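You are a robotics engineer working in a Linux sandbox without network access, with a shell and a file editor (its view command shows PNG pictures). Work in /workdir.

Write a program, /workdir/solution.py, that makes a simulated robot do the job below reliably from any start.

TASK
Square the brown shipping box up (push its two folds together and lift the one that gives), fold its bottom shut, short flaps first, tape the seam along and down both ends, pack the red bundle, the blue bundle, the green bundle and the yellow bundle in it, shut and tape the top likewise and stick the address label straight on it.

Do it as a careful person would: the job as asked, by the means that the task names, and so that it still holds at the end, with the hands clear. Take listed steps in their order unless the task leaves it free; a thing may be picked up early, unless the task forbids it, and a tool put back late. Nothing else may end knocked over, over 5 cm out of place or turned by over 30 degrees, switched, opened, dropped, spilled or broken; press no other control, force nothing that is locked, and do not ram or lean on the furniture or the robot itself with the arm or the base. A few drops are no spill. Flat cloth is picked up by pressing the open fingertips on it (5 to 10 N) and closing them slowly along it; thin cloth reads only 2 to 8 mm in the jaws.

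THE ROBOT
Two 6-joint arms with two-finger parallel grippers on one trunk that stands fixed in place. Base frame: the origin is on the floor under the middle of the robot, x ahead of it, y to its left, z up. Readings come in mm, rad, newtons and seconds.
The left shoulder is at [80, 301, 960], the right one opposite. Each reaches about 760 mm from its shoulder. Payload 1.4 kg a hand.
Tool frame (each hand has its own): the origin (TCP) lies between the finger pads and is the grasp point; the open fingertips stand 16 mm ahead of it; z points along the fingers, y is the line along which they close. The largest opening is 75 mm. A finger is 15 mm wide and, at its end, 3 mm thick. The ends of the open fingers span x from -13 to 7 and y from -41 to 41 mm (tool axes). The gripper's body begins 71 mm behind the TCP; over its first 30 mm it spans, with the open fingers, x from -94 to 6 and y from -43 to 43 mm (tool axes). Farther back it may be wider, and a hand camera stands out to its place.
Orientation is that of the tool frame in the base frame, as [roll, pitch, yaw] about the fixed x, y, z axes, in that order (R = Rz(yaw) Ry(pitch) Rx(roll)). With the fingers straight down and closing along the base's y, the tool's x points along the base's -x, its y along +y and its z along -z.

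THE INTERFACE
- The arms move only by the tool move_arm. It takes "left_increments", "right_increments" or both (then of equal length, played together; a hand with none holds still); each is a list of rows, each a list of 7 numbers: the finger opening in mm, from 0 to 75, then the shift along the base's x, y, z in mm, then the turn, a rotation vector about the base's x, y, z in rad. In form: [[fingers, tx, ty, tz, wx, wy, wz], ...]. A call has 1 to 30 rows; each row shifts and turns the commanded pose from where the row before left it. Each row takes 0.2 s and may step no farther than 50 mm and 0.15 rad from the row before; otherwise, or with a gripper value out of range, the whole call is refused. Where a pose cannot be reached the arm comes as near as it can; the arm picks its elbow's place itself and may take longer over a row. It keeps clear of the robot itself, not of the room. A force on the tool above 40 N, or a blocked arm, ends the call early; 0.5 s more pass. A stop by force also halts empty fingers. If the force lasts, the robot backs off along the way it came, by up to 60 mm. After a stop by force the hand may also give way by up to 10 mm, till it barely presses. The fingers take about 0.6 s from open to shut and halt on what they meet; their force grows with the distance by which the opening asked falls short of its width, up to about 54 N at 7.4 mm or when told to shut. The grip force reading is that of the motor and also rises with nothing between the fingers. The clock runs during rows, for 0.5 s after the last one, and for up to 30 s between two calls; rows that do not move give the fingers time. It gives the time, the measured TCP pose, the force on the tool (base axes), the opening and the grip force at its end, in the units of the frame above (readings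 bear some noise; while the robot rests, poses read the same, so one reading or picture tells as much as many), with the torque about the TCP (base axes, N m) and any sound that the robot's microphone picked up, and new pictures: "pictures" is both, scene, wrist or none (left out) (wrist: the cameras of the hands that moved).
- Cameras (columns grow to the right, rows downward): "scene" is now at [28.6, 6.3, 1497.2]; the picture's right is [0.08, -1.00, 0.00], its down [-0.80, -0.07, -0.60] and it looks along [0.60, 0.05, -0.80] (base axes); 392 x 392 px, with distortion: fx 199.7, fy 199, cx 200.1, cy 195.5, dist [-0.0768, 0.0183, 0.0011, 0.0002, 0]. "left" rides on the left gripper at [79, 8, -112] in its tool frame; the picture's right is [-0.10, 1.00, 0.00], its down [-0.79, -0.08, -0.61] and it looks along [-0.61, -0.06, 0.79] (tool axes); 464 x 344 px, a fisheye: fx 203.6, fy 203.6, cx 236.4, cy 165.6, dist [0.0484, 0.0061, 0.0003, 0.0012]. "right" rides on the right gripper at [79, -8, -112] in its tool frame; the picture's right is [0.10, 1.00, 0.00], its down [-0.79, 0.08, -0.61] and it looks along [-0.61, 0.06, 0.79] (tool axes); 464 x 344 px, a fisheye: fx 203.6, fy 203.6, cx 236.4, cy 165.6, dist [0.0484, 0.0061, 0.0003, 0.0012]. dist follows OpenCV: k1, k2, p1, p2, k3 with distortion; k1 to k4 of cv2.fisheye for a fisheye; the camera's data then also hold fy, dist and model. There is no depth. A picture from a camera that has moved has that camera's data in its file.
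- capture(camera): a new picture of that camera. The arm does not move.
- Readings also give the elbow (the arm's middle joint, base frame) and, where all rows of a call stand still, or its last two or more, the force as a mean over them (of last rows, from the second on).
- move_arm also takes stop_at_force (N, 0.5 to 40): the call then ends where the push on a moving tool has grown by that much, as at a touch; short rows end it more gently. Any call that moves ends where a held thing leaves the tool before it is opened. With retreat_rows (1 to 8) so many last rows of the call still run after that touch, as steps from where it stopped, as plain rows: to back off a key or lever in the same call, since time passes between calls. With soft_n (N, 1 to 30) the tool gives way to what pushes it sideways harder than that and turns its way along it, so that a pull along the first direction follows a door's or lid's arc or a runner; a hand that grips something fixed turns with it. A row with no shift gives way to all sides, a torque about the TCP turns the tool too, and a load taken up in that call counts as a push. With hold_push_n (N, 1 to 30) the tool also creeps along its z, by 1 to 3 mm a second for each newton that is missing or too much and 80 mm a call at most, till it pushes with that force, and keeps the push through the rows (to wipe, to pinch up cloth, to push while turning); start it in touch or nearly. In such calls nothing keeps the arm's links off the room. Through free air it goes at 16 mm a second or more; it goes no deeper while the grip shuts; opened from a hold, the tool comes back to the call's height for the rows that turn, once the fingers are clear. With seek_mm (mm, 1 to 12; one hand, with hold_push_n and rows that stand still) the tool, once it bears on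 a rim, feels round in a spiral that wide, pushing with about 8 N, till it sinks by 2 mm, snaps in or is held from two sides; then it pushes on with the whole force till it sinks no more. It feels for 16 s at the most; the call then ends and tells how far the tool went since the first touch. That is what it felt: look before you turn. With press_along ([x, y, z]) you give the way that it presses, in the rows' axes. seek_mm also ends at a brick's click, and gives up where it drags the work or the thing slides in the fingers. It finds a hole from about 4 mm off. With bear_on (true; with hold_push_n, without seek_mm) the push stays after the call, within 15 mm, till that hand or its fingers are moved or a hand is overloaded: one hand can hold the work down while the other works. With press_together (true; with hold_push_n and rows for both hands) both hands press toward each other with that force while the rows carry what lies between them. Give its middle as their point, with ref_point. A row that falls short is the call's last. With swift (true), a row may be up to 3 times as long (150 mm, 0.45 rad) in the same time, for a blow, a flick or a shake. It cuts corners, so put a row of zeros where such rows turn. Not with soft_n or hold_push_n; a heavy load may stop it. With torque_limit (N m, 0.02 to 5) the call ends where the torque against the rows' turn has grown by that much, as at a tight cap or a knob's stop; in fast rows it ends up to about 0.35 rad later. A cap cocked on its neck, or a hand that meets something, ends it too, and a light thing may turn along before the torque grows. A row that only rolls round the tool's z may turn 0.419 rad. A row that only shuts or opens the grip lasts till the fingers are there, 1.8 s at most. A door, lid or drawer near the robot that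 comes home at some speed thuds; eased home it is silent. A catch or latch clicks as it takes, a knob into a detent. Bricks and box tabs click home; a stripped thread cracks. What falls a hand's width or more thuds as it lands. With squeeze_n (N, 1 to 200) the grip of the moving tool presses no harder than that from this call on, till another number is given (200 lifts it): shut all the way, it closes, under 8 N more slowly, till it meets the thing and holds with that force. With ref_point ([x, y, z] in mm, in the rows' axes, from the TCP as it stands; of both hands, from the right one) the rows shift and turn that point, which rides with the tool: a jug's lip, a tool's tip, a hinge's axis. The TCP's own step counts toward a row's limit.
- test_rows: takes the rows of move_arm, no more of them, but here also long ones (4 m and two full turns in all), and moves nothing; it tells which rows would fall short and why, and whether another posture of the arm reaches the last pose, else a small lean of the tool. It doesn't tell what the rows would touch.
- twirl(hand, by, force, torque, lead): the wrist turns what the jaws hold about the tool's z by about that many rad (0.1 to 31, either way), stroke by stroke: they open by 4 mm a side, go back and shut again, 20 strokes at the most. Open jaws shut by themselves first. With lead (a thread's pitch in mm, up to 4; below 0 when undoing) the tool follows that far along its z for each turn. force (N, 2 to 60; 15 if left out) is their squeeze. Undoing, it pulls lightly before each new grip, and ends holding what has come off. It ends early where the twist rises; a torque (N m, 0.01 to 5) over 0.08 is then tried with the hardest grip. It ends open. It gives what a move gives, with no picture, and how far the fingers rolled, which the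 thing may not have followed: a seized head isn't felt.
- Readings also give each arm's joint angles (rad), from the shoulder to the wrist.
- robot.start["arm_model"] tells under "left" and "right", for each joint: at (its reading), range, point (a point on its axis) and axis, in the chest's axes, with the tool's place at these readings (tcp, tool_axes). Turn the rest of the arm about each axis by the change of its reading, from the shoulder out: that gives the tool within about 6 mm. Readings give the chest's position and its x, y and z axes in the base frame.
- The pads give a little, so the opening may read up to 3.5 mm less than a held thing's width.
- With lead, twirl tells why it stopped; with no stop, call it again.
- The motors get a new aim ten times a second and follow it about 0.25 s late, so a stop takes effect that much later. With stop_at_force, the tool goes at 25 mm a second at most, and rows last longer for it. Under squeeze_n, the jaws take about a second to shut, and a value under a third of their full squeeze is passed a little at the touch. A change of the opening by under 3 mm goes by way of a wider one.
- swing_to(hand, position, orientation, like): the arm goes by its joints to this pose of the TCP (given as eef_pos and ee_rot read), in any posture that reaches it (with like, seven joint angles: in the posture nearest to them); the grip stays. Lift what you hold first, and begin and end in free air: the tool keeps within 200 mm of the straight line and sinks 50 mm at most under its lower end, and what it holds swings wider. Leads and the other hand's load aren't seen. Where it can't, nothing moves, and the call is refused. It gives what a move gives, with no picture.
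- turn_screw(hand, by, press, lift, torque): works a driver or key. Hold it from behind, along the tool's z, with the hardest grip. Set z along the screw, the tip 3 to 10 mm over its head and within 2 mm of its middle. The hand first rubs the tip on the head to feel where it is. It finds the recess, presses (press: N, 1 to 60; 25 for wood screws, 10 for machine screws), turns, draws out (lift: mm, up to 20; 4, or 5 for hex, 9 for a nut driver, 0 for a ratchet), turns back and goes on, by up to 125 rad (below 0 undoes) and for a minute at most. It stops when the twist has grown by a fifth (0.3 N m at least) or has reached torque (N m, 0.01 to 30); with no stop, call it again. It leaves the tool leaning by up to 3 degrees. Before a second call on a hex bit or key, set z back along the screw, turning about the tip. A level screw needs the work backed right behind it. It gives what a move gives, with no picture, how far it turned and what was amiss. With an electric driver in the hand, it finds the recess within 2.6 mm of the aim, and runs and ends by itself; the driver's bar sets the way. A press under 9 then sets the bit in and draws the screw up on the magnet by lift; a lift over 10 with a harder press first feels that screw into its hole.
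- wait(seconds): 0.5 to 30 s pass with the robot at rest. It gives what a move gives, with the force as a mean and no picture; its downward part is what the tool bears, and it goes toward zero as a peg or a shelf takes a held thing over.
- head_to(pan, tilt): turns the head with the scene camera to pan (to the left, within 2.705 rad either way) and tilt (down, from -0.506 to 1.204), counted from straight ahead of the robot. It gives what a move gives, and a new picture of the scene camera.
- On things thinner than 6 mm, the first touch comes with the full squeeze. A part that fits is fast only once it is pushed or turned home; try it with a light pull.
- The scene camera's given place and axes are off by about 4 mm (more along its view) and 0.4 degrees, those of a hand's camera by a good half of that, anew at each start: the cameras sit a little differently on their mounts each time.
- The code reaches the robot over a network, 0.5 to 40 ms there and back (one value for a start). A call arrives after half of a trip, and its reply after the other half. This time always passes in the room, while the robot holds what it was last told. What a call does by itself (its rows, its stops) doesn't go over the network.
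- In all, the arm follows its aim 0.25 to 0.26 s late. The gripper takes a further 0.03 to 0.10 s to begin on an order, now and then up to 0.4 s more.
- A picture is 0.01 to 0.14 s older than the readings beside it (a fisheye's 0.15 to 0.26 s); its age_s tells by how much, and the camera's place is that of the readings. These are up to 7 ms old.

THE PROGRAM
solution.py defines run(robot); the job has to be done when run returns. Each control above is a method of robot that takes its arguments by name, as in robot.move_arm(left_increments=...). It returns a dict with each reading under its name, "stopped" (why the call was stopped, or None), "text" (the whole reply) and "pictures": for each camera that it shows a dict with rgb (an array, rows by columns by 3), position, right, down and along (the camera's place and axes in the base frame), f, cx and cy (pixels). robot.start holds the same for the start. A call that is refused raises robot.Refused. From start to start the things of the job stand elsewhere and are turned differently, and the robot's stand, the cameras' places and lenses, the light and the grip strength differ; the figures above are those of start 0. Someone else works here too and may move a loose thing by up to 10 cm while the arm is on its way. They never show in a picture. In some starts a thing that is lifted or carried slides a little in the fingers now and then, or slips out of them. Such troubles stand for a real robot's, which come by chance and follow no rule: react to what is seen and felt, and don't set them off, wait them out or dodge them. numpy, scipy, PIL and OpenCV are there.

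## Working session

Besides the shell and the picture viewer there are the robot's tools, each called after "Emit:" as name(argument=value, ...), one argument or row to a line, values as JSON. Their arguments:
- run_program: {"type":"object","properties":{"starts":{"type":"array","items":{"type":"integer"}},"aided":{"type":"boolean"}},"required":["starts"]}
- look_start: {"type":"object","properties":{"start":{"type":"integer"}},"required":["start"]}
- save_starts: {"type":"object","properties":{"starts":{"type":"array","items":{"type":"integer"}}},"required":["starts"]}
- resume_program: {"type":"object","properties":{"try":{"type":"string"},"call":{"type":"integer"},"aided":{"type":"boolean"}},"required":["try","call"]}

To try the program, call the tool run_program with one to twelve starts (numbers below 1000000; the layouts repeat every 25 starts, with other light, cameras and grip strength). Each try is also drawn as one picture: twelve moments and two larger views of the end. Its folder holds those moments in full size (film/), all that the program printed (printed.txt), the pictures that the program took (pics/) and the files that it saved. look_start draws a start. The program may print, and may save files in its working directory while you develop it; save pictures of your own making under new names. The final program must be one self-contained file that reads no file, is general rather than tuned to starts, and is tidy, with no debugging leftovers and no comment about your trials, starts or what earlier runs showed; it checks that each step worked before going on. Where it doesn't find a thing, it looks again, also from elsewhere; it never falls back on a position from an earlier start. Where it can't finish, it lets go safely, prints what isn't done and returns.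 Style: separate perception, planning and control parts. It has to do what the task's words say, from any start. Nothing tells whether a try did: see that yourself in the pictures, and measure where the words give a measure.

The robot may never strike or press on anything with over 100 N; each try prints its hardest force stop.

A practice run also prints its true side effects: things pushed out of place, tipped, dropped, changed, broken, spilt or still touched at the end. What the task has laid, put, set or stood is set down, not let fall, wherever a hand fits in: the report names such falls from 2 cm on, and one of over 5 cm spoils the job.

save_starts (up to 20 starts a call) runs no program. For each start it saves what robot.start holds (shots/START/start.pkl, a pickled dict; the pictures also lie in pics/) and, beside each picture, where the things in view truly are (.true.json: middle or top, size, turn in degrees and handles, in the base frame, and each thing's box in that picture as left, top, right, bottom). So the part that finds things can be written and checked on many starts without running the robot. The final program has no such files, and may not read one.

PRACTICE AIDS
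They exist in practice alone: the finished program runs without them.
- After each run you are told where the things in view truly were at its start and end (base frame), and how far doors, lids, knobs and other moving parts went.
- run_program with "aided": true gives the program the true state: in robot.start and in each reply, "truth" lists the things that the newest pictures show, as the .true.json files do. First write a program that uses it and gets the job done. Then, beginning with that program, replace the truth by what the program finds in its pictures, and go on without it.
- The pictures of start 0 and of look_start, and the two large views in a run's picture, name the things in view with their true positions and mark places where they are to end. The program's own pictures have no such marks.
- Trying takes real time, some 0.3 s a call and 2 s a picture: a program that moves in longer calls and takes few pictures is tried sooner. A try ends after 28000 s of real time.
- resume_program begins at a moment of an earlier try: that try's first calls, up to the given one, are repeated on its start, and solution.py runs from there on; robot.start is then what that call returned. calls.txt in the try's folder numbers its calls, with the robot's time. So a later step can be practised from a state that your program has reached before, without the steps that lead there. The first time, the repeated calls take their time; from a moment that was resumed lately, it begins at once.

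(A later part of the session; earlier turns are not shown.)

```bash
cd /workdir && cat src/d_planning.py src/e0_handling.py src/e1_box.py
```

```text
# ============================================================================
# Planning: reach, clearance and routes
# ============================================================================
class Trouble(Exception):
    """A step can't be done or didn't work."""


class NoRoom(Trouble):
    """No plan was found; nothing has moved."""


ROOMY = 25.0                        # more clearance than this is of no further use, mm
MM_PER_RAD = 160.0                  # makes a joint's slack comparable to a clearance


def clearance(points, radii, blocks):
    """The least distance between balls (last axis) and blocks."""
    least = np.full(points.shape[:-2], 3 * ROOMY)
    low, high = points.reshape(-1, 3).min(0) - 100, points.reshape(-1, 3).max(0) + 100
    for block in blocks:
        corners = block.corners()
        if (corners.max(0) > low).all() and (corners.min(0) < high).all():
            least = np.minimum(least, (block.distance(points) - radii).min(-1))
    return least


def arm_clearance(arm, track, blocks, width=None, held=None):
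    """How far the arm stays from the blocks, the robot's body and itself, at each posture of the track."""
    points, radii = arm.outline(track, width, held)
    hand = points[:, len(LIMB_RADII):]
    upper_arm = np.array([cdist(h, p[:6]).min() for h, p in zip(hand, points)]) - LIMB_RADII[0]
    return np.minimum(upper_arm, clearance(points[:, 3:], radii[3:], blocks + BODY))


def arms_apart(arm, track, other, other_track):
    (a, ra), (b, rb) = arm.outline(track), other.outline(other_track)
    b = np.broadcast_to(b, (len(a),) + b.shape[1:])
    return np.array([(cdist(p, q) - ra[:, None] - rb).min() for p, q in zip(a, b)]) - 10


class Sweep:
    """Tool poses that an arm has to reach without touching the blocks."""

    def __init__(self, arm, poses, width, blocks=(), held=(), allow=0.0, gain=1.0):
        self.arm, self.width, self.blocks, self.held = arm, width, list(blocks), held
        self.allow, self.gain = allow, gain     # for blocks that have to be approached closely
        self.track = arm.solve(np.array(poses), rough=True)

    def reach(self):
        return MM_PER_RAD * self.arm.chain.slack(self.track).min()

    def room(self):
        track = self.track - self.arm.sag(self.track)
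        return self.gain * (self.allow + arm_clearance(self.arm, track, self.blocks, self.width, self.held).min())


def best_few(options, count, least=3.0):
    """Of options (plan, cost, sweeps), those with the most reach and room to spare for their cost: (merit, plan)."""
    reached = [(min(ROOMY, *(s.reach() for s in sweeps)), cost, plan, sweeps) for plan, cost, sweeps in options]
    best, bar = [], -np.inf
    for spare, cost, plan, sweeps in sorted(reached, key=lambda r: r[1] - r[0]):
        for sweep in sweeps:
            if spare >= least and spare - cost > bar:
                spare = min(spare, sweep.room())
        if spare >= least and spare - cost > bar:
            best = sorted(best + [(spare - cost, plan)], key=lambda b: -b[0])[:count]
            bar = best[-1][0] if len(best) == count else bar
    return best


def choose(options, what):
    for _, plan in best_few(options, 1):
        return plan
    raise NoRoom(f"there is no room or reach to {what}")


def joint_track(arm, postures):
    """Straight through postures in joint space, in steps that fit a row."""
    track = [postures[0]]
    for a, b in zip(postures, postures[1:]):
        way = arm.pose_at(np.linspace(a, b, 9))
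        far, turn = 8 * np.max([gap(A, B) for A, B in zip(way, way[1:])], axis=0)
        track += list(np.linspace(a, b, 1 + max(1, math.ceil(max(far / 44, turn / 0.13))))[1:])
    return np.array(track)


def detours(arm, start, end):
    """Lists of via postures, the shortest first."""
    A, B = arm.pose_at(start), arm.pose_at(end)
    yield []
    for back, up in ((40, 0), (0, 50), (50, 50), (90, 20), (30, 110), (80, 130), (30, 200)):
        a, b = (arm.nearest(shifted(T, EZ * up - back * T[:3, 2])) for T in (A, B))
        yield from ([a], [b], [a, b])
    random = np.random.default_rng(0)
    for spread in np.linspace(0.15, 0.9, 250):
        a, b = (arm.nearest(shifted(T, (EZ * random.random() - T[:3, 2] * random.random()) * 90)) for T in (A, B))
        s = random.uniform(0.2, 0.8)
        middle = (1 - s) * a + s * b + spread * (random.normal(size=6) * 0.7 + (0, -0.5, -0.2, 0, 0, 0))
        yield [a, np.clip(middle, arm.chain.lo + 0.1, arm.chain.hi - 0.1), b]


def easing(arm, track, room):
    """By how much a track beats the clearance that it should gain on leaving its ends."""
    way = np.r_[0, np.cumsum(np.linalg.norm(np.diff(arm.pose_at(track)[:, :3, 3], axis=0), axis=1))]
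    wanted = np.minimum(ROOMY, np.minimum(min(room[0], 15) + 0.12 * way, min(room[-1], 15) + 0.12 * (way[-1] - way)))
    return (room - wanted).min() + 3


def route(arm, start, end, blocks, other=None, other_posture=None):
    """A joint track that keeps clear of the blocks and the other arm, or None."""
    for vias in detours(arm, start, end):
        track = joint_track(arm, [start, *vias, end])
        for probe in (track, resampled(track, 3 * len(track))):
            if easing(arm, probe, arm_clearance(arm, probe, blocks)) < 0:
                break
        else:
            if other is None or easing(arm, track, arms_apart(arm, track, other, other_posture[None])) >= 0:
                return track
    return None


def resampled(track, count):
    s = np.linspace(0, len(track) - 1, count)
    return np.column_stack([np.interp(s, np.arange(len(track)), joint) for joint in track.T])


def routes(arms, ends, blocks):
    """Stages ({arm: track}) that take the arms to their end postures: together if they can, else in turn."""
    left, right = (ends.get(arm, arm.aimed)[None] for arm in arms)
    if arms_apart(arms[0], left, arms[1], right)[0] < 0:
        raise NoRoom("the arms would meet")
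    if len(ends) == 2:
        tracks = {arm: route(arm, arm.aimed, end, blocks) for arm, end in ends.items()}
        if all(t is not None for t in tracks.values()):
            count = max(len(t) for t in tracks.values())
            (a, ta), (b, tb) = ((arm, resampled(t, count)) for arm, t in tracks.items())
            apart = arms_apart(a, ta, b, tb)
            if apart.min() >= min(ROOMY, apart[0] - 3, apart[-1] - 3):
                return [{a: ta, b: tb}]
    for first, second in (arms, arms[::-1]):
        stages = []
        for arm, other, posture in ((first, second, second.aimed), (second, first, ends.get(first, first.aimed))):
            if arm in ends:
                stages.append({arm: route(arm, arm.aimed, ends[arm], blocks, other, posture)})
                if stages[-1][arm] is None:
                    break
        else:
            return stages
    raise NoRoom("there is no free way for the " + " and the ".join(a.name for a in ends) + " arm")


# ============================================================================
# Planning: moving things about on the table
# ============================================================================
class Touch:
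    """A hand on a thing: its pose in the thing's frame, its opening, and its way off in the thing's axes."""

    def __init__(self, arm, local, width, away=None):
        self.arm, self.local, self.width = arm, local, width
        self.away = 45 * EZ - 30 * local[:3, 2] if away is None else vec(*away)

    def at(self, frame, off=0.0):
        return frame @ shifted(self.local, off * self.away)

    def way_in(self, frame):
        return [self.at(frame, off) for off in (1, 0.6, 0.3, 0)]


class Plan:
    """The hands on a thing, and the frames through which they take it."""

    def __init__(self, touches, way=(), result=None):
        self.touches, self.way, self.result = list(touches), list(way), result
        self.arms = [t.arm for t in self.touches]


def footprint(parts, margin=0.0):
    return np.vstack([type(p)(p.place, 2 * p.half + (0, 2 * margin, 0)).filling(30) for p in parts if p.half[2]])


class TablePlanner:
    """Chooses grasps, and places for the flat box, the bundles and the tape gun."""
    FIXED = ("leaflet", "feeder")
    TAPING_GRASP = pose((40, 0, -6), ry(-10) @ rz(180) @ DOWN)      # the only way round that reaches the box's ends

    def __init__(self, left, right, scene):
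        self.left, self.right, self.scene = left, right, scene

    @property
    def station(self):
        """Where the box is worked on."""
        return vec(np.clip(self.scene.places["table"][0, 3] + 135, 435, 485), 25, TABLE)

    @staticmethod
    def parked(arm):
        """Out of the scene camera's view."""
        return pose((200, 560 * arm.side, 1000), rz(50 * arm.side) @ DOWN)

    def vantage_points(self):
        """Tool poses from which both hand cameras see the flat box and the instruction card, in varied postures."""
        target = self.scene.box.foot[:3, 3] + (90, 0, 20)

        def looking(arm, x, y, z, roll):
            eye = vec(x, y * arm.side, z)
            return placed(eye, aim(target - eye, -EZ) @ rz(roll * arm.side) @ ry(18), (79, 0, -112))

        cameras = [(450, 400, 930, 0), (450, 280, 1000, 45), (250, 250, 1000, 90),
                   (250, 100, 1000, -90), (250, -50, 1000, 0), (250, 250, 1000, -90)]
        return [{self.left: looking(self.left, *cameras[a]), self.right: looking(self.right, *cameras[b])}
                for a, b in ((2, 5), (1, 3), (0, 4), (4, 0), (3, 1), (5, 2))]

    def way_out(self, arm):
        """A short straight way to more room."""
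        T, things = arm.goal, self.scene.blocks()
        ways = [60 * unit(up * EZ - back * T[:3, 2] + aside * arm.side * EY)
                for up, back, aside in ((1, 0, 0), (1, 1, 0), (0, 1, 0), (1, 0, 2), (1, 1, 1))]
        options = [(shifted(T, way), 0, [Sweep(arm, [shifted(T, way / 2), shifted(T, way)], arm.grip, things, None)])
                   for way in ways]
        return best_few(options, 1, -np.inf)[0][1]

    def sweeps(self, arm, poses, width, *without, held=()):
        """The poses against the things, and against the table, which the hand may come closer to."""
        return [Sweep(arm, poses, width, self.scene.only("table"), allow=1.0, gain=4.0),
                Sweep(arm, poses, width, self.scene.blocks("table", *without), held)]

    def room_at(self, points, places, blocks):
        """For each place of a thing, how far its points stay from the blocks, and its middle from the table's rim."""
        points = apply(np.array(places), points)
        top = self.scene.only("table")[0]
        inside = -top.excess(apply(inv(top.place), points.mean(1)))[:, :2].max(1)
        return np.minimum(inside - 48, clearance(points, 0, blocks))

    def in_the_way(self, name, zone):
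        return clearance(apply(self.scene.frame(name), footprint(PARTS[name])), 0, zone) < 0

    def grasps(self, name, pitches=(15, 30, 42, 50)):
        """The best ways to take a bundle or the gun where it lies: (merit, touch)."""
        def option(arm, local, width, cost):
            touch = Touch(arm, local, width)
            return touch, cost, self.sweeps(arm, touch.way_in(self.scene.frame(name)), width, name)

        if name == "gun":
            options = [option(self.right, pose((u, 0, -4), ry(-pitch) @ DOWN), width, 0.05 * (pitch - u - width))
                       for pitch, u, width in product(pitches, (30, 10), (55, 42))]
        else:
            options = [option(self.left, pose(R=rz(turn)) @ placed((u, 0, -8), ry(-pitch) @ DOWN, NAIL), width,
                              -0.1 * u - 0.5 * (width - 72))
                       for turn, pitch, u, width in product((0, 180), pitches, (0, -25, -45), (72, 60))]
        return best_few(options, 8)

    def taping_grasp(self):
        return Touch(self.right, self.TAPING_GRASP, 55, (-8, 0, 58))

    def take_gun(self):
        touch = self.taping_grasp()
        sweeps = self.sweeps(self.right, touch.way_in(self.scene.frame("gun")), touch.width, "gun")
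        return choose([(Plan([touch]), 0, sweeps)], "take the tape gun")

    def free_places(self, name, zone, for_use=False):
        """Places outside the zone, each with a cost that is low if the thing can be taken there for its use."""
        arm, height = (self.right, 29) if name == "gun" else (self.left, 17)
        radii, turns = ((range(230, 561, 25), (-112, -98, -85, -72, -35, 0, 35, 72, 85, 98, 112)) if name == "gun" else
                        (range(270, 511, 30), (-30, 0, 30, 150, 180, 210)))
        places = np.array([pose((*arm.chain.base[:2], TABLE + height), rz(way)) @ pose(EX * radius, rz(turn))
                           for radius in radii for way in np.arange(-70, 70, 1500 / radius) for turn in turns])
        things, points = self.scene.blocks(name, "table"), footprint(PARTS[name])
        places = places[self.room_at(points[::9], places, things + zone) > -20]
        room = np.minimum(self.room_at(points, places, things) - 8, self.room_at(points, places, zone))
        if name == "gun":
            ways = places[:, None] @ np.array(self.taping_grasp().way_in(pose()))
            spare = MM_PER_RAD * arm.chain.slack(arm.solve(ways, rough=True)).min(1)
            spare = np.minimum(spare, arm_clearance(arm, arm.solve(ways[:, -1]), things, 55, ()))
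        else:
            spare = clearance(apply(places, footprint(PARTS[name], 18)), 0, things)
        costs = 12 * ramp(spare, 22, 8) + 20 * (spare < 8) + 6 * ramp(room, 20, 6)
        return [(place, cost) for place, cost, free in zip(places, costs, room > 6) if free and not (for_use and cost > 20)]

    def setting_down(self, name, touch, place):
        return self.sweeps(touch.arm, touch.way_in(place), min(touch.width, 62), name)

    def move(self, name, places, grasps=None):
        """Take a thing to one of the places (with their costs)."""
        now = grasps[0][1].arm.goal if grasps else self.scene.frame(name)
        places = sorted(((place, cost + 0.01 * gap(now, place)[0]) for place, cost in places), key=lambda p: p[1])
        return choose(((Plan([touch], [place]), cost - merit, self.setting_down(name, touch, place))
                       for merit, touch in grasps or self.grasps(name) for place, cost in places[:250]),
                      f"move the {NAMES[name]}")

    def rake(self, name, zone):
        """Press on a bundle that can't be grasped where it lies, and draw it nearer and into line with the arm."""
        arm, now = self.left, self.scene.frame(name)
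        things, out = self.scene.blocks(name, "table"), bearing(now[:3, 3] - arm.chain.base)
        ends = [nudged(now, *(rz(out + way) @ EX * -far)[:2], turn)
                for way, far, turn in product(range(-90, 91, 15), (40, 80, 120, 170), (-50, -25, 0, 25, 50))]
        ways = [between(now, end, 5) for end in ends]
        rooms = [self.room_at(footprint(PARTS[name]), way, things) for way in ways]
        options = []
        for way, room in zip(ways, rooms):
            if room[1:].min() > min(room[0] - 1, 8):
                reach = way[-1][:3, 3] - arm.chain.base
                askew = abs(wrap(bearing(way[-1][:3, 0]) - bearing(reach), 180))
                beside = self.room_at(footprint(PARTS[name], 18), way[-1:], things + zone)[0]
                cost = 0.15 * max(0, math.hypot(*reach[:2]) + 2 * askew - 570) + 12 * ramp(beside, 15, -15)
                for pitch, u in product((30, 45, 55), (-35, 0, 35)):
                    touch = Touch(arm, placed((u, 0, 17), now[:3, :3].T @ rz(out) @ ry(-pitch) @ DOWN, NAIL), 24)
                    poses = [touch.at(now, 1), *(touch.at(frame) for frame in way)]
                    options.append((Plan([touch], way[1:]), cost + abs(u) / 12 + 0.02 * gap(now, way[-1])[0],
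                                    self.sweeps(arm, poses, touch.width, name)))
        return choose(options, f"draw the {NAMES[name]} nearer")


# ============================================================================
# Planning: squaring and turning the box
# ============================================================================
FOLD_STOP = placed((-20, 207, -1), rx(-40) @ DOWN, TIP)     # the shut left hand at the flat box's left fold
FOLD_FINGER = vec(0, -OPEN / 2, 16)                         # the right hand's fingertip behind the right fold


def fold_lift(shear, up=0.0):
    """The open right hand astride the right fold, in the flat box's frame, when the box is raised to that shear."""
    c, s = math.cos(rad(shear)), math.sin(rad(shear))
    point = (np.interp(shear, (30, 90), (-20, -8)), -35 - 170 * c - 4 * s,
             up + 170 * s - np.interp(shear, (14, 40), (5, 13)))
    return placed(point, ry(-np.interp(shear, (30, 90), (0, 30))) @ rx(13) @ DOWN, FOLD_FINGER)


class BoxPlanner(TablePlanner):
    """Adds what is done to the box as a whole."""

    def squaring(self):
        return Plan([Touch(self.left, shifted(FOLD_STOP, EY * 10), SHUT, (0, 5, 60)),
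                     Touch(self.right, shifted(fold_lift(Carton.FLAT), EY * -10), OPEN, (0, 0, 70))])

    def squaring_place(self):
        """Where the flat box is best squared up."""
        now, fixed = self.scene.box.foot, self.scene.only(*self.FIXED)
        nearest = max(440, self.scene.places["table"][0, 3] + 100)
        options = []
        for x, y, yaw in product((0, 20, 40), range(-80, 101, 20), (0, 8)):
            foot = pose((nearest + x, y, TABLE), rz(yaw))
            room = clearance(apply(np.array(between(now, foot, 6)), footprint(FLAT_BOX.parts)), 0, fixed)
            if room[1:].min() > min(room[0] - 1, 10):
                options.append((foot, 0.02 * gap(now, foot)[0] + 0.03 * (x + abs(y + 20)) + 0.3 * yaw, [
                    Sweep(self.left, [foot @ FOLD_STOP], SHUT, fixed),
                    Sweep(self.right, [foot @ fold_lift(a) for a in (2, 30, 60, 90, 115, 138)], OPEN, fixed)]))
        return choose(options, "square the box up")

    def work_zone(self):
        """The part of the table that the box and the hands need once it is square."""
        return [Drum(self.station, (350, 350, 200)), Block(self.station + (20, 0, 0), (180, 480, 200))]

    def squaring_zone(self, foot):
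        flat = [Block(frame, (290, 425, 200)) for frame in between(self.scene.box.foot, foot, 5)[1:]]
        hands = [Block(foot @ pose((-15, 265, 0)), (220, 120, 200)), Block(foot @ pose((0, -235, 0)), (180, 60, 200))]
        return flat + hands + self.turning_zone(foot @ FLAT_BOX.raised(90).foot)

    @staticmethod
    def turning_zone(foot):
        return [Block(foot @ pose((-20, 0, 0)), (115, 630, 200))]

    def slide(self, foot):
        """Both hands press on the flat box and draw it to a place."""
        now = self.scene.box.foot
        way = between(now, foot, 5)

        def options(arm):
            for x, y, pitch, turn in product((0, -35), (110, 150), (20, 35, 48), (0, -25 * arm.side)):
                point = (x, y * arm.side, 11 - 3 * arm.side * y / 205)
                touch = Touch(arm, placed(point, rz(turn) @ ry(-pitch) @ DOWN, NAIL), 40)
                poses = [touch.at(now, 1), *(touch.at(frame) for frame in way), touch.at(foot, 1)]
                yield touch, 0.05 * (pitch + abs(x)), self.sweeps(arm, poses, touch.width, "box")

        return Plan([choose(options(arm), "slide the flat box") for arm in (self.left, self.right)], way[1:])

    def feet(self, yaw, aside=0.0):
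        """Places at and about the station, with their costs."""
        return [(pose(self.station + (x, y + aside, 0), rz(yaw)), 0.2 * math.hypot(x, y))
                for x, y in ((0, 0), (-20, 0), (20, 0), (0, -30), (0, 30))]

    def turn(self, angle, feet):
        """Both hands squeeze the box between them, tip it away from the robot by the angle, and set it on a foot."""
        box, options = self.scene.box, []
        half = np.abs(box.stance[1]) @ (box.LENGTH, box.WIDTH, 0) / 2
        middle = apply(box.middle, (0, 0, 18 * ((box.lower == box.SHUT) * 2 - (box.upper == box.SHUT))))
        for foot, cost in feet:
            boxes = [box.changed(foot=blend(box.foot, foot, s), stance=ry(angle * s) @ box.stance)
                     for s in np.linspace(0, 1, 7)]
            resting = [b.foot @ b.middle @ inv(box.middle) for b in boxes]
            way = [box.foot, *(shifted(frame, EZ * 28 * (angle > 0)) for frame in resting), resting[-1]]
            best = [best_few(self.squeezes(arm, middle + EY * half * arm.side, way, angle), 1)
                    for arm in (self.left, self.right)]
            room = clearance(apply(np.array(way[2:]), footprint(box.parts)), 0, self.scene.blocks("box", "table")).min()
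            if all(best) and room > 3:
                (a, left), (b, right) = best[0][0], best[1][0]
                options.append((min(a, b, room) - cost, Plan([left, right], way[1:], boxes[-1].settled())))
        if not options:
            raise NoRoom("there is no room or reach to turn the box")
        return max(options, key=lambda o: o[0])[1]

    def squeezes(self, arm, point, way, angle):
        manners = [(pitch, -EX, NAIL, abs(pitch - 23)) for pitch in (10, 15, 19, 23, 27, 33, 42, 55)]
        if not angle:
            manners += [(pitch, EX, KNUCKLE, 0) for pitch in (30, 45, 60, 75, 90)]
        for slant, (pitch, camera, edge, cost) in product((20, 28, 36, 44), manners):
            fingers = (math.sin(rad(slant)), -arm.side * math.cos(rad(slant)), 0)
            touch = Touch(arm, placed(point, ry(pitch) @ aim(fingers, camera), edge), 66, (0, 30 * arm.side, 0))
            poses = [touch.at(way[0], 1), *(touch.at(frame) for frame in way), touch.at(way[-1], 1)]
            yield touch, 0.1 * (abs(slant - 33) + (cost if angle else 90 - pitch)), [
                *self.sweeps(arm, poses, touch.width, "box"),
                Sweep(arm, poses[1:2], touch.width, self.scene.only("box"), allow=ROOMY)]
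```

```bash
cd /workdir && cat src/e2_top.py src/f_control.py
```

```text
# ============================================================================
# Planning: flaps, tape, packing and the label
# ============================================================================
def folding(box, k, angle, turn=0.0, aside=0.0):
    """Shut fingers on the outside of flap k, in the frame of the box's foot."""
    pitch = np.interp(angle, (0, 90, 135, 150), (60, 42, 25, 19)) if k < 2 else np.interp(angle, (0, 90), (60, 50))
    axes = box.HINGES[k][:3, :3] @ rz(180 + turn) @ ry(-pitch) @ DOWN
    return placed(apply(box.flap(k, angle), (2, aside, 66)), axes, (np.interp(angle, (30, 50), (-13, 6)), 0, 16))


def pinching(box, angle, pitch):
    """The left hand's jaws on the near end of the left long flap."""
    return box.flap(2, angle) @ pose(R=rz(-90)) @ pose((-103, 0, 60), ry(-pitch) @ DOWN)


def rolling(box, along_seam, height, tilt):
    """The tape gun, with its roller that far toward the robot from the lid's middle, and that high over it."""
    return placed(apply(box.lid, (-along_seam, 0, height)), ry(tilt) @ rx(90), ROLLER)


def laying(box, height):
    """The label's frame, when the jaws hold its near end that high over the lid and its far end dips to its place."""
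    ahead = 102 - math.sqrt(102 ** 2 - min(height, 40) ** 2)
    return placed(apply(box.lid, (ahead - 45, -42, height)), ry(19), -45 * EX)


class Planner(BoxPlanner):
    SLOTS = ((42, 12, 0), (-30, -5, 0), (42, 12, 1), (-30, -5, 1))      # a bundle's y in the box, its tilt, its layer

    def flaps(self, pair, starts, ends):
        """Each hand folds one flap of a pair in, from a start angle to an end angle."""
        box = self.scene.box

        def options(arm, k, start, end):
            for turn in (0, 15, 28, 38):
                manner = (turn * arm.side, -32 if k == 0 else 0)
                touch = Touch(arm, folding(box, k, start, *manner), SHUT, box.flap(k, start)[:3, 0] * 25)
                poses = [box.foot @ folding(box, k, a, *manner) for a in np.linspace(start, end, 6)]
                yield (touch, manner), 0.2 * abs(turn - 15 * (k > 1)), self.sweeps(
                    arm, [touch.at(box.foot, 1), *poses], SHUT, "box")

        chosen = [choose(options(*each), "fold the flaps") for each in zip((self.left, self.right), pair, starts, ends)]
        return Plan([touch for touch, _ in chosen], result=[manner for _, manner in chosen])

    def pinch(self, foot, tuck):
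        """The left hand pinches its long flap, folds it in by the angle tuck, and swings the box to a foot by it."""
        box, options = self.scene.box, []
        start, held, rest = box.upper[2], max(tuck, box.upper[2]), max(0.6 * tuck, box.upper[2])
        stages = [(box.foot, a) for a in np.linspace(start, held, 5)] + [(f, held) for f in between(box.foot, foot, 6)]
        for pitch in (66, 56, 74):
            local = pinching(box, start, pitch)
            touch = Touch(self.left, local, 34, -50 * local[:3, 2])
            way = [frame @ pinching(box, angle, pitch) for frame, angle in stages + [(foot, rest)]]
            options.append((Plan([touch], way, box.changed(foot=foot, upper=(*box.upper[:2], rest, box.upper[3]))),
                            0.3 * abs(pitch - 66), self.sweeps(self.left, [touch.at(box.foot, 1), *way], 34, "box")))
        return choose(options, "turn the box by a flap")

    def hold(self, beside=False):
        """The left hand holds both long flaps down at their near end, or just the box, beside the seam."""
        box, options = self.scene.box, []
        ways = product((0, -30), [68], (-70, -58, -45), (55, 62)) if beside else product([-70], [0], (-25, -15), (42, 50))
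        for x, y, turn, pitch in ways:
            local = box.lid @ placed((x, y, 0), rz(turn) @ ry(-pitch) @ DOWN, NAIL)
            touch = Touch(self.left, local, *((45, (0, 0, 30)) if beside else (OPEN, (0, 0, 70))))
            options.append((Plan([touch]), 0.1 * (turn + pitch - x),
                            self.sweeps(self.left, touch.way_in(box.foot), touch.width, "box")))
        return choose(options, "hold the box")

    def parting(self):
        """From the foot of the tape's near end, the gun draws away till the tape parts."""
        box, arm, options = self.scene.box, self.right, []
        for far, aside, tilt in product((175, 200, 225), (-135, -105), (55, 70, 85)):
            guns = [rolling(box, 160, -58, 42), shifted(rolling(box, far, -40, tilt), EY * aside)]
            way = between(*(box.foot @ gun @ arm.grasp for gun in guns), 4)
            if math.hypot(far - 124, aside) > 135:
                options.append((way, 0.05 * tilt, [Sweep(arm, way, arm.width, self.scene.blocks("table"), None, allow=8)]))
        return best_few(options, 1, -np.inf)[0][1]

    def lowering(self, grasp):
        """Options for taking the next bundle down into the box: tool poses in the frame of the box's foot."""
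        y, tilt, layer = self.SLOTS[len(self.scene.packed)]
        foot, inside = self.scene.box.foot, self.scene.only("box", *self.scene.packed)
        for x, pitch, lean in product((32, 42), (0, -8), (0, 12, 22)):
            axes = rx(tilt) @ ry(-pitch) @ rz(0 if grasp[0, 0] < 0 else 180)
            height = 8 + 34 * layer - (PARTS["red"][0].corners() @ axes[2]).min()
            down = pose((x, y, height), axes) @ grasp
            top = pose(down[:3, 3] + (0, -0.4 * y, 200 - 34 * layer), ry(-lean) @ down[:3, :3])
            way = between(top, down, 5)
            poses = [foot @ T for T in way]
            yield way, 0.1 * lean - 0.4 * pitch, [
                Sweep(self.left, poses, 50, inside, allow=12),
                Sweep(self.left, poses[:-1], 45, inside, [PARTS["red"][0].at(inv(grasp))], allow=10)]

    def take_for_packing(self, name):
        return choose(((Plan([touch]), cost - merit, sweeps) for merit, touch in self.grasps(name, (18, 26))
                       for _, cost, sweeps in self.lowering(touch.local)), f"pack the {NAMES[name]}")

    def packing_place(self):
        return pose((max(425, self.scene.places["table"][0, 3] + 105), 90, TABLE), rz(-25))

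    def gun_returns(self, home):
        return [(nudged(home, x, y, 0), 0.3 * math.hypot(x, y)) for x, y in product((-18, 0, 18), (-22, 0, 22))
                if self.room_at(footprint(PARTS["gun"]), [nudged(home, x, y, 0)], self.scene.blocks("gun", "table")) > 6]

    def take_label(self):
        """Jaws on the label's free end; the plan's result is the tool's pose in the frame of the peeled label."""
        box, feeder = self.scene.box, self.scene.frame("feeder")
        options = []
        for turn, pitch in product((20, 30, 38, 45, 52, 60), (15, 22, 28, 35, 42)):
            grasp, local = (placed((-36, -10 - 0.3 * turn, 0), ry(a) @ rz(turn) @ aim(EX, EY), KNUCKLE) for a in (0, pitch))
            touch = Touch(self.right, local, 26, -30 * local[:3, 2])
            peel = touch.way_in(feeder) + [shifted(touch.at(feeder), EZ * 80)]
            lay = [box.foot @ laying(box, h) @ grasp for h in (90, 50, 15)]
            options.append((Plan([touch], result=grasp), 0.2 * abs(turn - 35) + 0.5 * pitch, [
                *self.sweeps(self.right, peel, touch.width, "feeder"),
                Sweep(self.right, peel[:-1], touch.width, self.scene.only("feeder")[:1], allow=4, gain=5),
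                *self.sweeps(self.right, lay + [lay[-1] @ pose(EZ * -50)], 8, "box")]))
        return choose(options, "take the label and lay it on the box")

    def smoothing(self, x, y=0.0):
        """The left hand's fingertips on the label."""
        return Touch(self.left, self.scene.box.lid @ placed((x, y - 42, 0), rz(-65) @ ry(-40) @ DOWN, NAIL), 24, (0, 0, 30))


# ============================================================================
# Control
# ============================================================================
class Arm:
    """One arm: its calibrated kinematics, its readings and what it was last told."""
    FLEX = np.radians([0, 0.055, 0.02, 0.45, 0, 0])      # unsensed bending, rad per N m
    PLAY = np.radians([0, 0, 0, 0, 0.3, 0.45])           # play that a load takes up
    LAG = vec(5, 7, 10, 10, 11, 10) / 1000               # how far friction lets a joint trail,
    LOAD_LAG = vec(1.5, 1.5, 1.5, 6, 6, 6) / 1000        # and by how much more for each N m
    DROOP = vec(0, 2, 5, 0, 0, 0) / 1000
    STIFFNESS = vec(80, 80, 80, 10, 10, 10)              # N m per rad

    def __init__(self, name, model, reply):
        self.name = name
        self.side = 1 if name == "left" else -1
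        self.chain = Chain(model, np.array(reply["chest position"]))
        self.offsets, self.shift, self.mount = np.zeros(6), np.zeros(3), np.eye(4)
        self.carry(None)
        self.push_point = TIP
        self.trim = np.zeros(6)
        self.read(reply)
        self.grip = min(self.width, OPEN)
        self.rebase()

    def read(self, reply):
        n = self.name
        self.q = np.array(reply[n + "_joint angles"])[Chain.USED]
        self.reported = pose(reply[n + "_eef_pos"], Rotation.from_euler("xyz", reply[n + "_ee_rot"]).as_matrix())
        self.force = np.array(reply.get(n + "_mean force", reply[n + "_ft_force"]))
        self.width = reply[n + "_grip_width"]

    def carry(self, thing, grasp=None, load=None):
        """Note what the hand holds: its name, the tool's pose in its frame, and its middle and weight."""
        self.thing, self.grasp = thing, grasp
        self.held = [part.at(inv(grasp)) for part in PARTS[thing]] if thing else []
        self.load = load and (apply(inv(grasp), load[0]), load[1])

    @property
    def idle(self):
        return not (self.thing or self.push.any())

    @property
    def burdened(self):
        return bool(self.load) and self.load[1] > 2

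    def rebase(self):
        """Take the arm's aim to be where it now stands."""
        self.aimed, self.trend = self.q.copy(), np.zeros(6)
        self.push = self.pushing = EASE     # force to exert, in base axes, and how far it has been built up
        self.told = self.chain.forward(self.q)[0]

    def torques(self, q, own=True):
        T, points, axes = self.chain.forward(q)
        weights = [((T @ (*self.load[0], 1))[..., :3], self.load[1], 6)] if self.load else []
        if own:
            weights += [((T @ (-40, 0, -110, 1))[..., :3], 8.8, 6), (points[..., 4, :], 3.9, 4),
                        (points[..., 3, :], 5.9, 3), (points[..., 2, :], 12.8, 2)]
        torque = np.zeros(np.shape(q))
        for place, newtons, joints in weights:
            lever = (place[..., None, :] - points) / 1000
            torque += newtons * (lever[..., 0] * axes[..., 1] - lever[..., 1] * axes[..., 0]) * (np.arange(6) < joints)
        return torque

    def sag(self, q):
        torque = self.torques(q)
        return self.FLEX * torque + self.PLAY * np.tanh(torque / 0.1)

    def yielding(self, q, trend):
        """How far beyond q the motors have to aim in order to rest at q."""
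        T, points, axes = self.chain.forward(q)
        pushing = np.cross(axes, apply(T, self.push_point) - points) @ self.pushing / 1000
        bearing_up = pushing - self.torques(q, own=False)
        friction = (self.LAG + self.LOAD_LAG * np.abs(pushing - self.torques(q))) * trend
        return self.trim - self.DROOP + friction + bearing_up / self.STIFFNESS

    def pose_at(self, q):
        return pose(self.shift) @ self.chain.forward(q + self.offsets + self.sag(q))[0]

    @property
    def pose(self):
        return self.pose_at(self.q)

    @property
    def goal(self):
        return self.pose_at(self.aimed)

    def solve(self, T, rough=False):
        """Joint readings that put the true tool at T; out of range if there are none."""
        q = self.chain.inverse(pose(-self.shift) @ T) - self.offsets
        return q if rough else q - self.sag(q)

    def nearest(self, T):
        return np.clip(self.solve(T), self.chain.lo + 0.03, self.chain.hi - 0.03)

    def outline(self, track, width=None, held=None):
        """Middles and radii of balls that outline the arm, the hand and what it holds, for each posture."""
        T, points, axes = self.chain.forward(track + self.offsets + self.sag(track))
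        local = np.vstack([hand_outline(round(self.width if width is None else width)),
                           *(p.filling() for p in (self.held if held is None else held))])
        middles = np.concatenate([limb_outline(points, axes, self.chain.sense), apply(T, local)], -2)
        return middles + self.shift, np.r_[LIMB_RADII, np.zeros(len(local))]

    def row(self, q, push=None, arrived=False):
        """The next row of a move, so that the joints come to rest at q. Once there, they need not beat friction."""
        if push is not None:
            self.push = push
        self.trend = np.clip(self.trend + (q - self.aimed) / 0.006, -1, 1)
        self.trim = self.trim * math.exp(-np.abs(q - self.aimed).max() / 0.5)
        self.aimed = q
        change = self.push - self.pushing
        self.pushing = self.pushing + change * min(1, 3.0 / max(np.linalg.norm(change), 0.1))
        ahead = np.clip(q + self.yielding(q, self.trend * (not arrived)), self.chain.lo, self.chain.hi)
        T, before = self.chain.forward(ahead)[0], self.told
        far, turn = gap(before, T)
        self.told = T = blend(before, T, min(1, 49 / max(far, 1), 0.147 / max(turn, 0.01)))
        return [float(v) for v in (self.grip, *(T[:3, 3] - before[:3, 3]), *rotvec(T[:3, :3] @ before[:3, :3].T))]


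class Rig:
    """Both arms and the cameras, in true (calibrated) coordinates."""

    def __init__(self, robot, scene):
        self.robot, self.scene = robot, scene
        self.arms = {h: Arm(h, robot.start["arm_model"][h], robot.start) for h in HANDS}
        self.left, self.right = self.arms["left"], self.arms["right"]
        self.head_mount = np.eye(4)
        self.reply, self.heard = robot.start, ""

    def note(self, reply):
        self.heard += str(reply.get("heard") or "")
        if "left_eef_pos" in reply:
            self.reply = reply
            for arm in self.arms.values():
                arm.read(reply)
        return reply

    def adopt(self, calibration):
        self.head_mount = calibration.error(calibration.result("scene"))
        for name, arm in self.arms.items():
            arm.offsets, arm.shift, mount = np.split(calibration.result(name), (6, 9))
            arm.mount = calibration.error(mount)

    def turn_head(self, pan):
        self.note(self.robot.head_to(pan=pan, tilt=0.99))
        self.wait(0.5)

    def view(self, camera, show_held=False):
        view = View(self.note(self.robot.capture(camera=camera))["pictures"][camera], camera)
        if camera == "scene":
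            view.pose = view.nominal @ self.head_mount
        else:
            arm = self.arms[camera]
            view.q, view.nominal = arm.q + arm.sag(arm.q), inv(arm.reported) @ view.pose
            view.pose = arm.pose @ view.nominal @ arm.mount
        for arm in self.arms.values():
            view.hide(*arm.outline(arm.q, held=() if show_held else None))
        return view

    def play(self, tracks, rest=0, **options):
        """Run tracks ({arm: [(joints, push), ...]}) together."""
        count = max(len(t) for t in tracks.values()) + rest
        for first in range(0, count, 28):
            part = {a: [t[min(i, len(t) - 1)] for i in range(first, min(first + 28, count))] for a, t in tracks.items()}
            stopped, aims = self.send(part, **options)
            if stopped and "blocked;" in stopped and any(a.burdened for a in self.arms.values()):
                stopped, _ = self.send({arm: [end] * 6 for arm, end in aims.items()})   # its sag may pass for a block
            if stopped:
                raise Trouble(f"the robot stopped a move ({stopped})")

    def send(self, tracks, **options):
        """One call. Tells why it was stopped, if it was, and where the arms were to end."""
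        rows = {arm: [arm.row(*stop) for stop in track] for arm, track in tracks.items()}
        if any(arm.burdened for arm in tracks):
            for arm in tracks:
                rows[arm] += [arm.row(arm.aimed), arm.row(arm.aimed, arrived=arm.burdened)]
        aims = {arm: (arm.aimed, arm.push) for arm in self.arms.values()}
        reply = self.note(self.robot.move_arm(**{a.name + "_increments": r for a, r in rows.items()}, **options))
        for arm in self.arms.values():
            if reply["stopped"] or arm.name + " hand out of reach" in reply["text"]:
                arm.rebase()
        return reply["stopped"], aims

    def move(self, paths, step=30.0, **options):
        """Straight lines through {arm: stop or stops}, by step mm a row. A stop is a pose or (pose, push)."""
        stops = {a: [(a.goal, a.push)] for a in paths}
        for arm, path in paths.items():
            for stop in path if isinstance(path, list) else [path]:
                stops[arm].append(stop if isinstance(stop, tuple) else (stop, stops[arm][-1][1]))
        tracks = {a: [] for a in paths}
        for k in range(1, max(len(p) for p in stops.values())):
            legs = {a: (*p[min(k - 1, len(p) - 1)], *p[min(k, len(p) - 1)]) for a, p in stops.items()}
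            far, turn, harder = np.max([(*gap(A, B), np.linalg.norm(b - a)) for A, a, B, b in legs.values()], axis=0)
            count = max(1, math.ceil(max(far / step, turn / min(0.12, step / 200), harder / 3)))
            for arm, (A, push_a, B, push_b) in legs.items():
                for s in np.arange(1, count + 1) / count:
                    q = arm.solve(blend(A, B, s))
                    if arm.chain.slack(q) < -0.1:
                        raise Trouble(f"the {arm.name} arm can't reach {B[:3, 3].round()}")
                    tracks[arm].append((np.clip(q, arm.chain.lo, arm.chain.hi), (1 - s) * push_a + s * push_b))
        self.play(tracks, **options)

    def travel(self, goals, without=()):
        """Go to tool poses ({arm: pose}) by a way that touches nothing."""
        ends = {arm: arm.solve(T) for arm, T in goals.items() if np.greater(gap(arm.goal, T), (1, 0.01)).any()}
        for arm, q in ends.items():
            if arm.chain.slack(q) < -0.05:
                raise NoRoom(f"the {arm.name} arm can't reach {goals[arm][:3, 3].round()}")
        for stage in routes((self.left, self.right), ends, self.scene.blocks(*without)):
            self.play({arm: list(zip(track[1:])) for arm, track in stage.items()}, rest=1)

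    def jaws(self, widths, rows=3, **options):
        for arm, width in widths.items():
            arm.grip = float(width)
        self.play({a: [(a.aimed,)] * rows for a in widths}, **options)

    def press(self, pushes, rest=1):
        """Change the pushes ({arm: force}) on the spot."""
        self.move({arm: (arm.goal, push) for arm, push in pushes.items()}, rest=rest)

    def wait(self, seconds):
        self.note(self.robot.wait(seconds=seconds))

    def settle(self, *arms, within=2.0, rounds=2):
        """In free air: take out what the arms still lie off their goals."""
        for _ in range(rounds):
            off = [a for a in arms if max(np.multiply(gap(a.pose, a.goal), (1, 120))) > within]
            if not off:
                return
            for arm in off:
                arm.trim = arm.trim + 0.8 * (arm.aimed - arm.q)
            self.play({a: [(a.aimed,)] for a in off})
```

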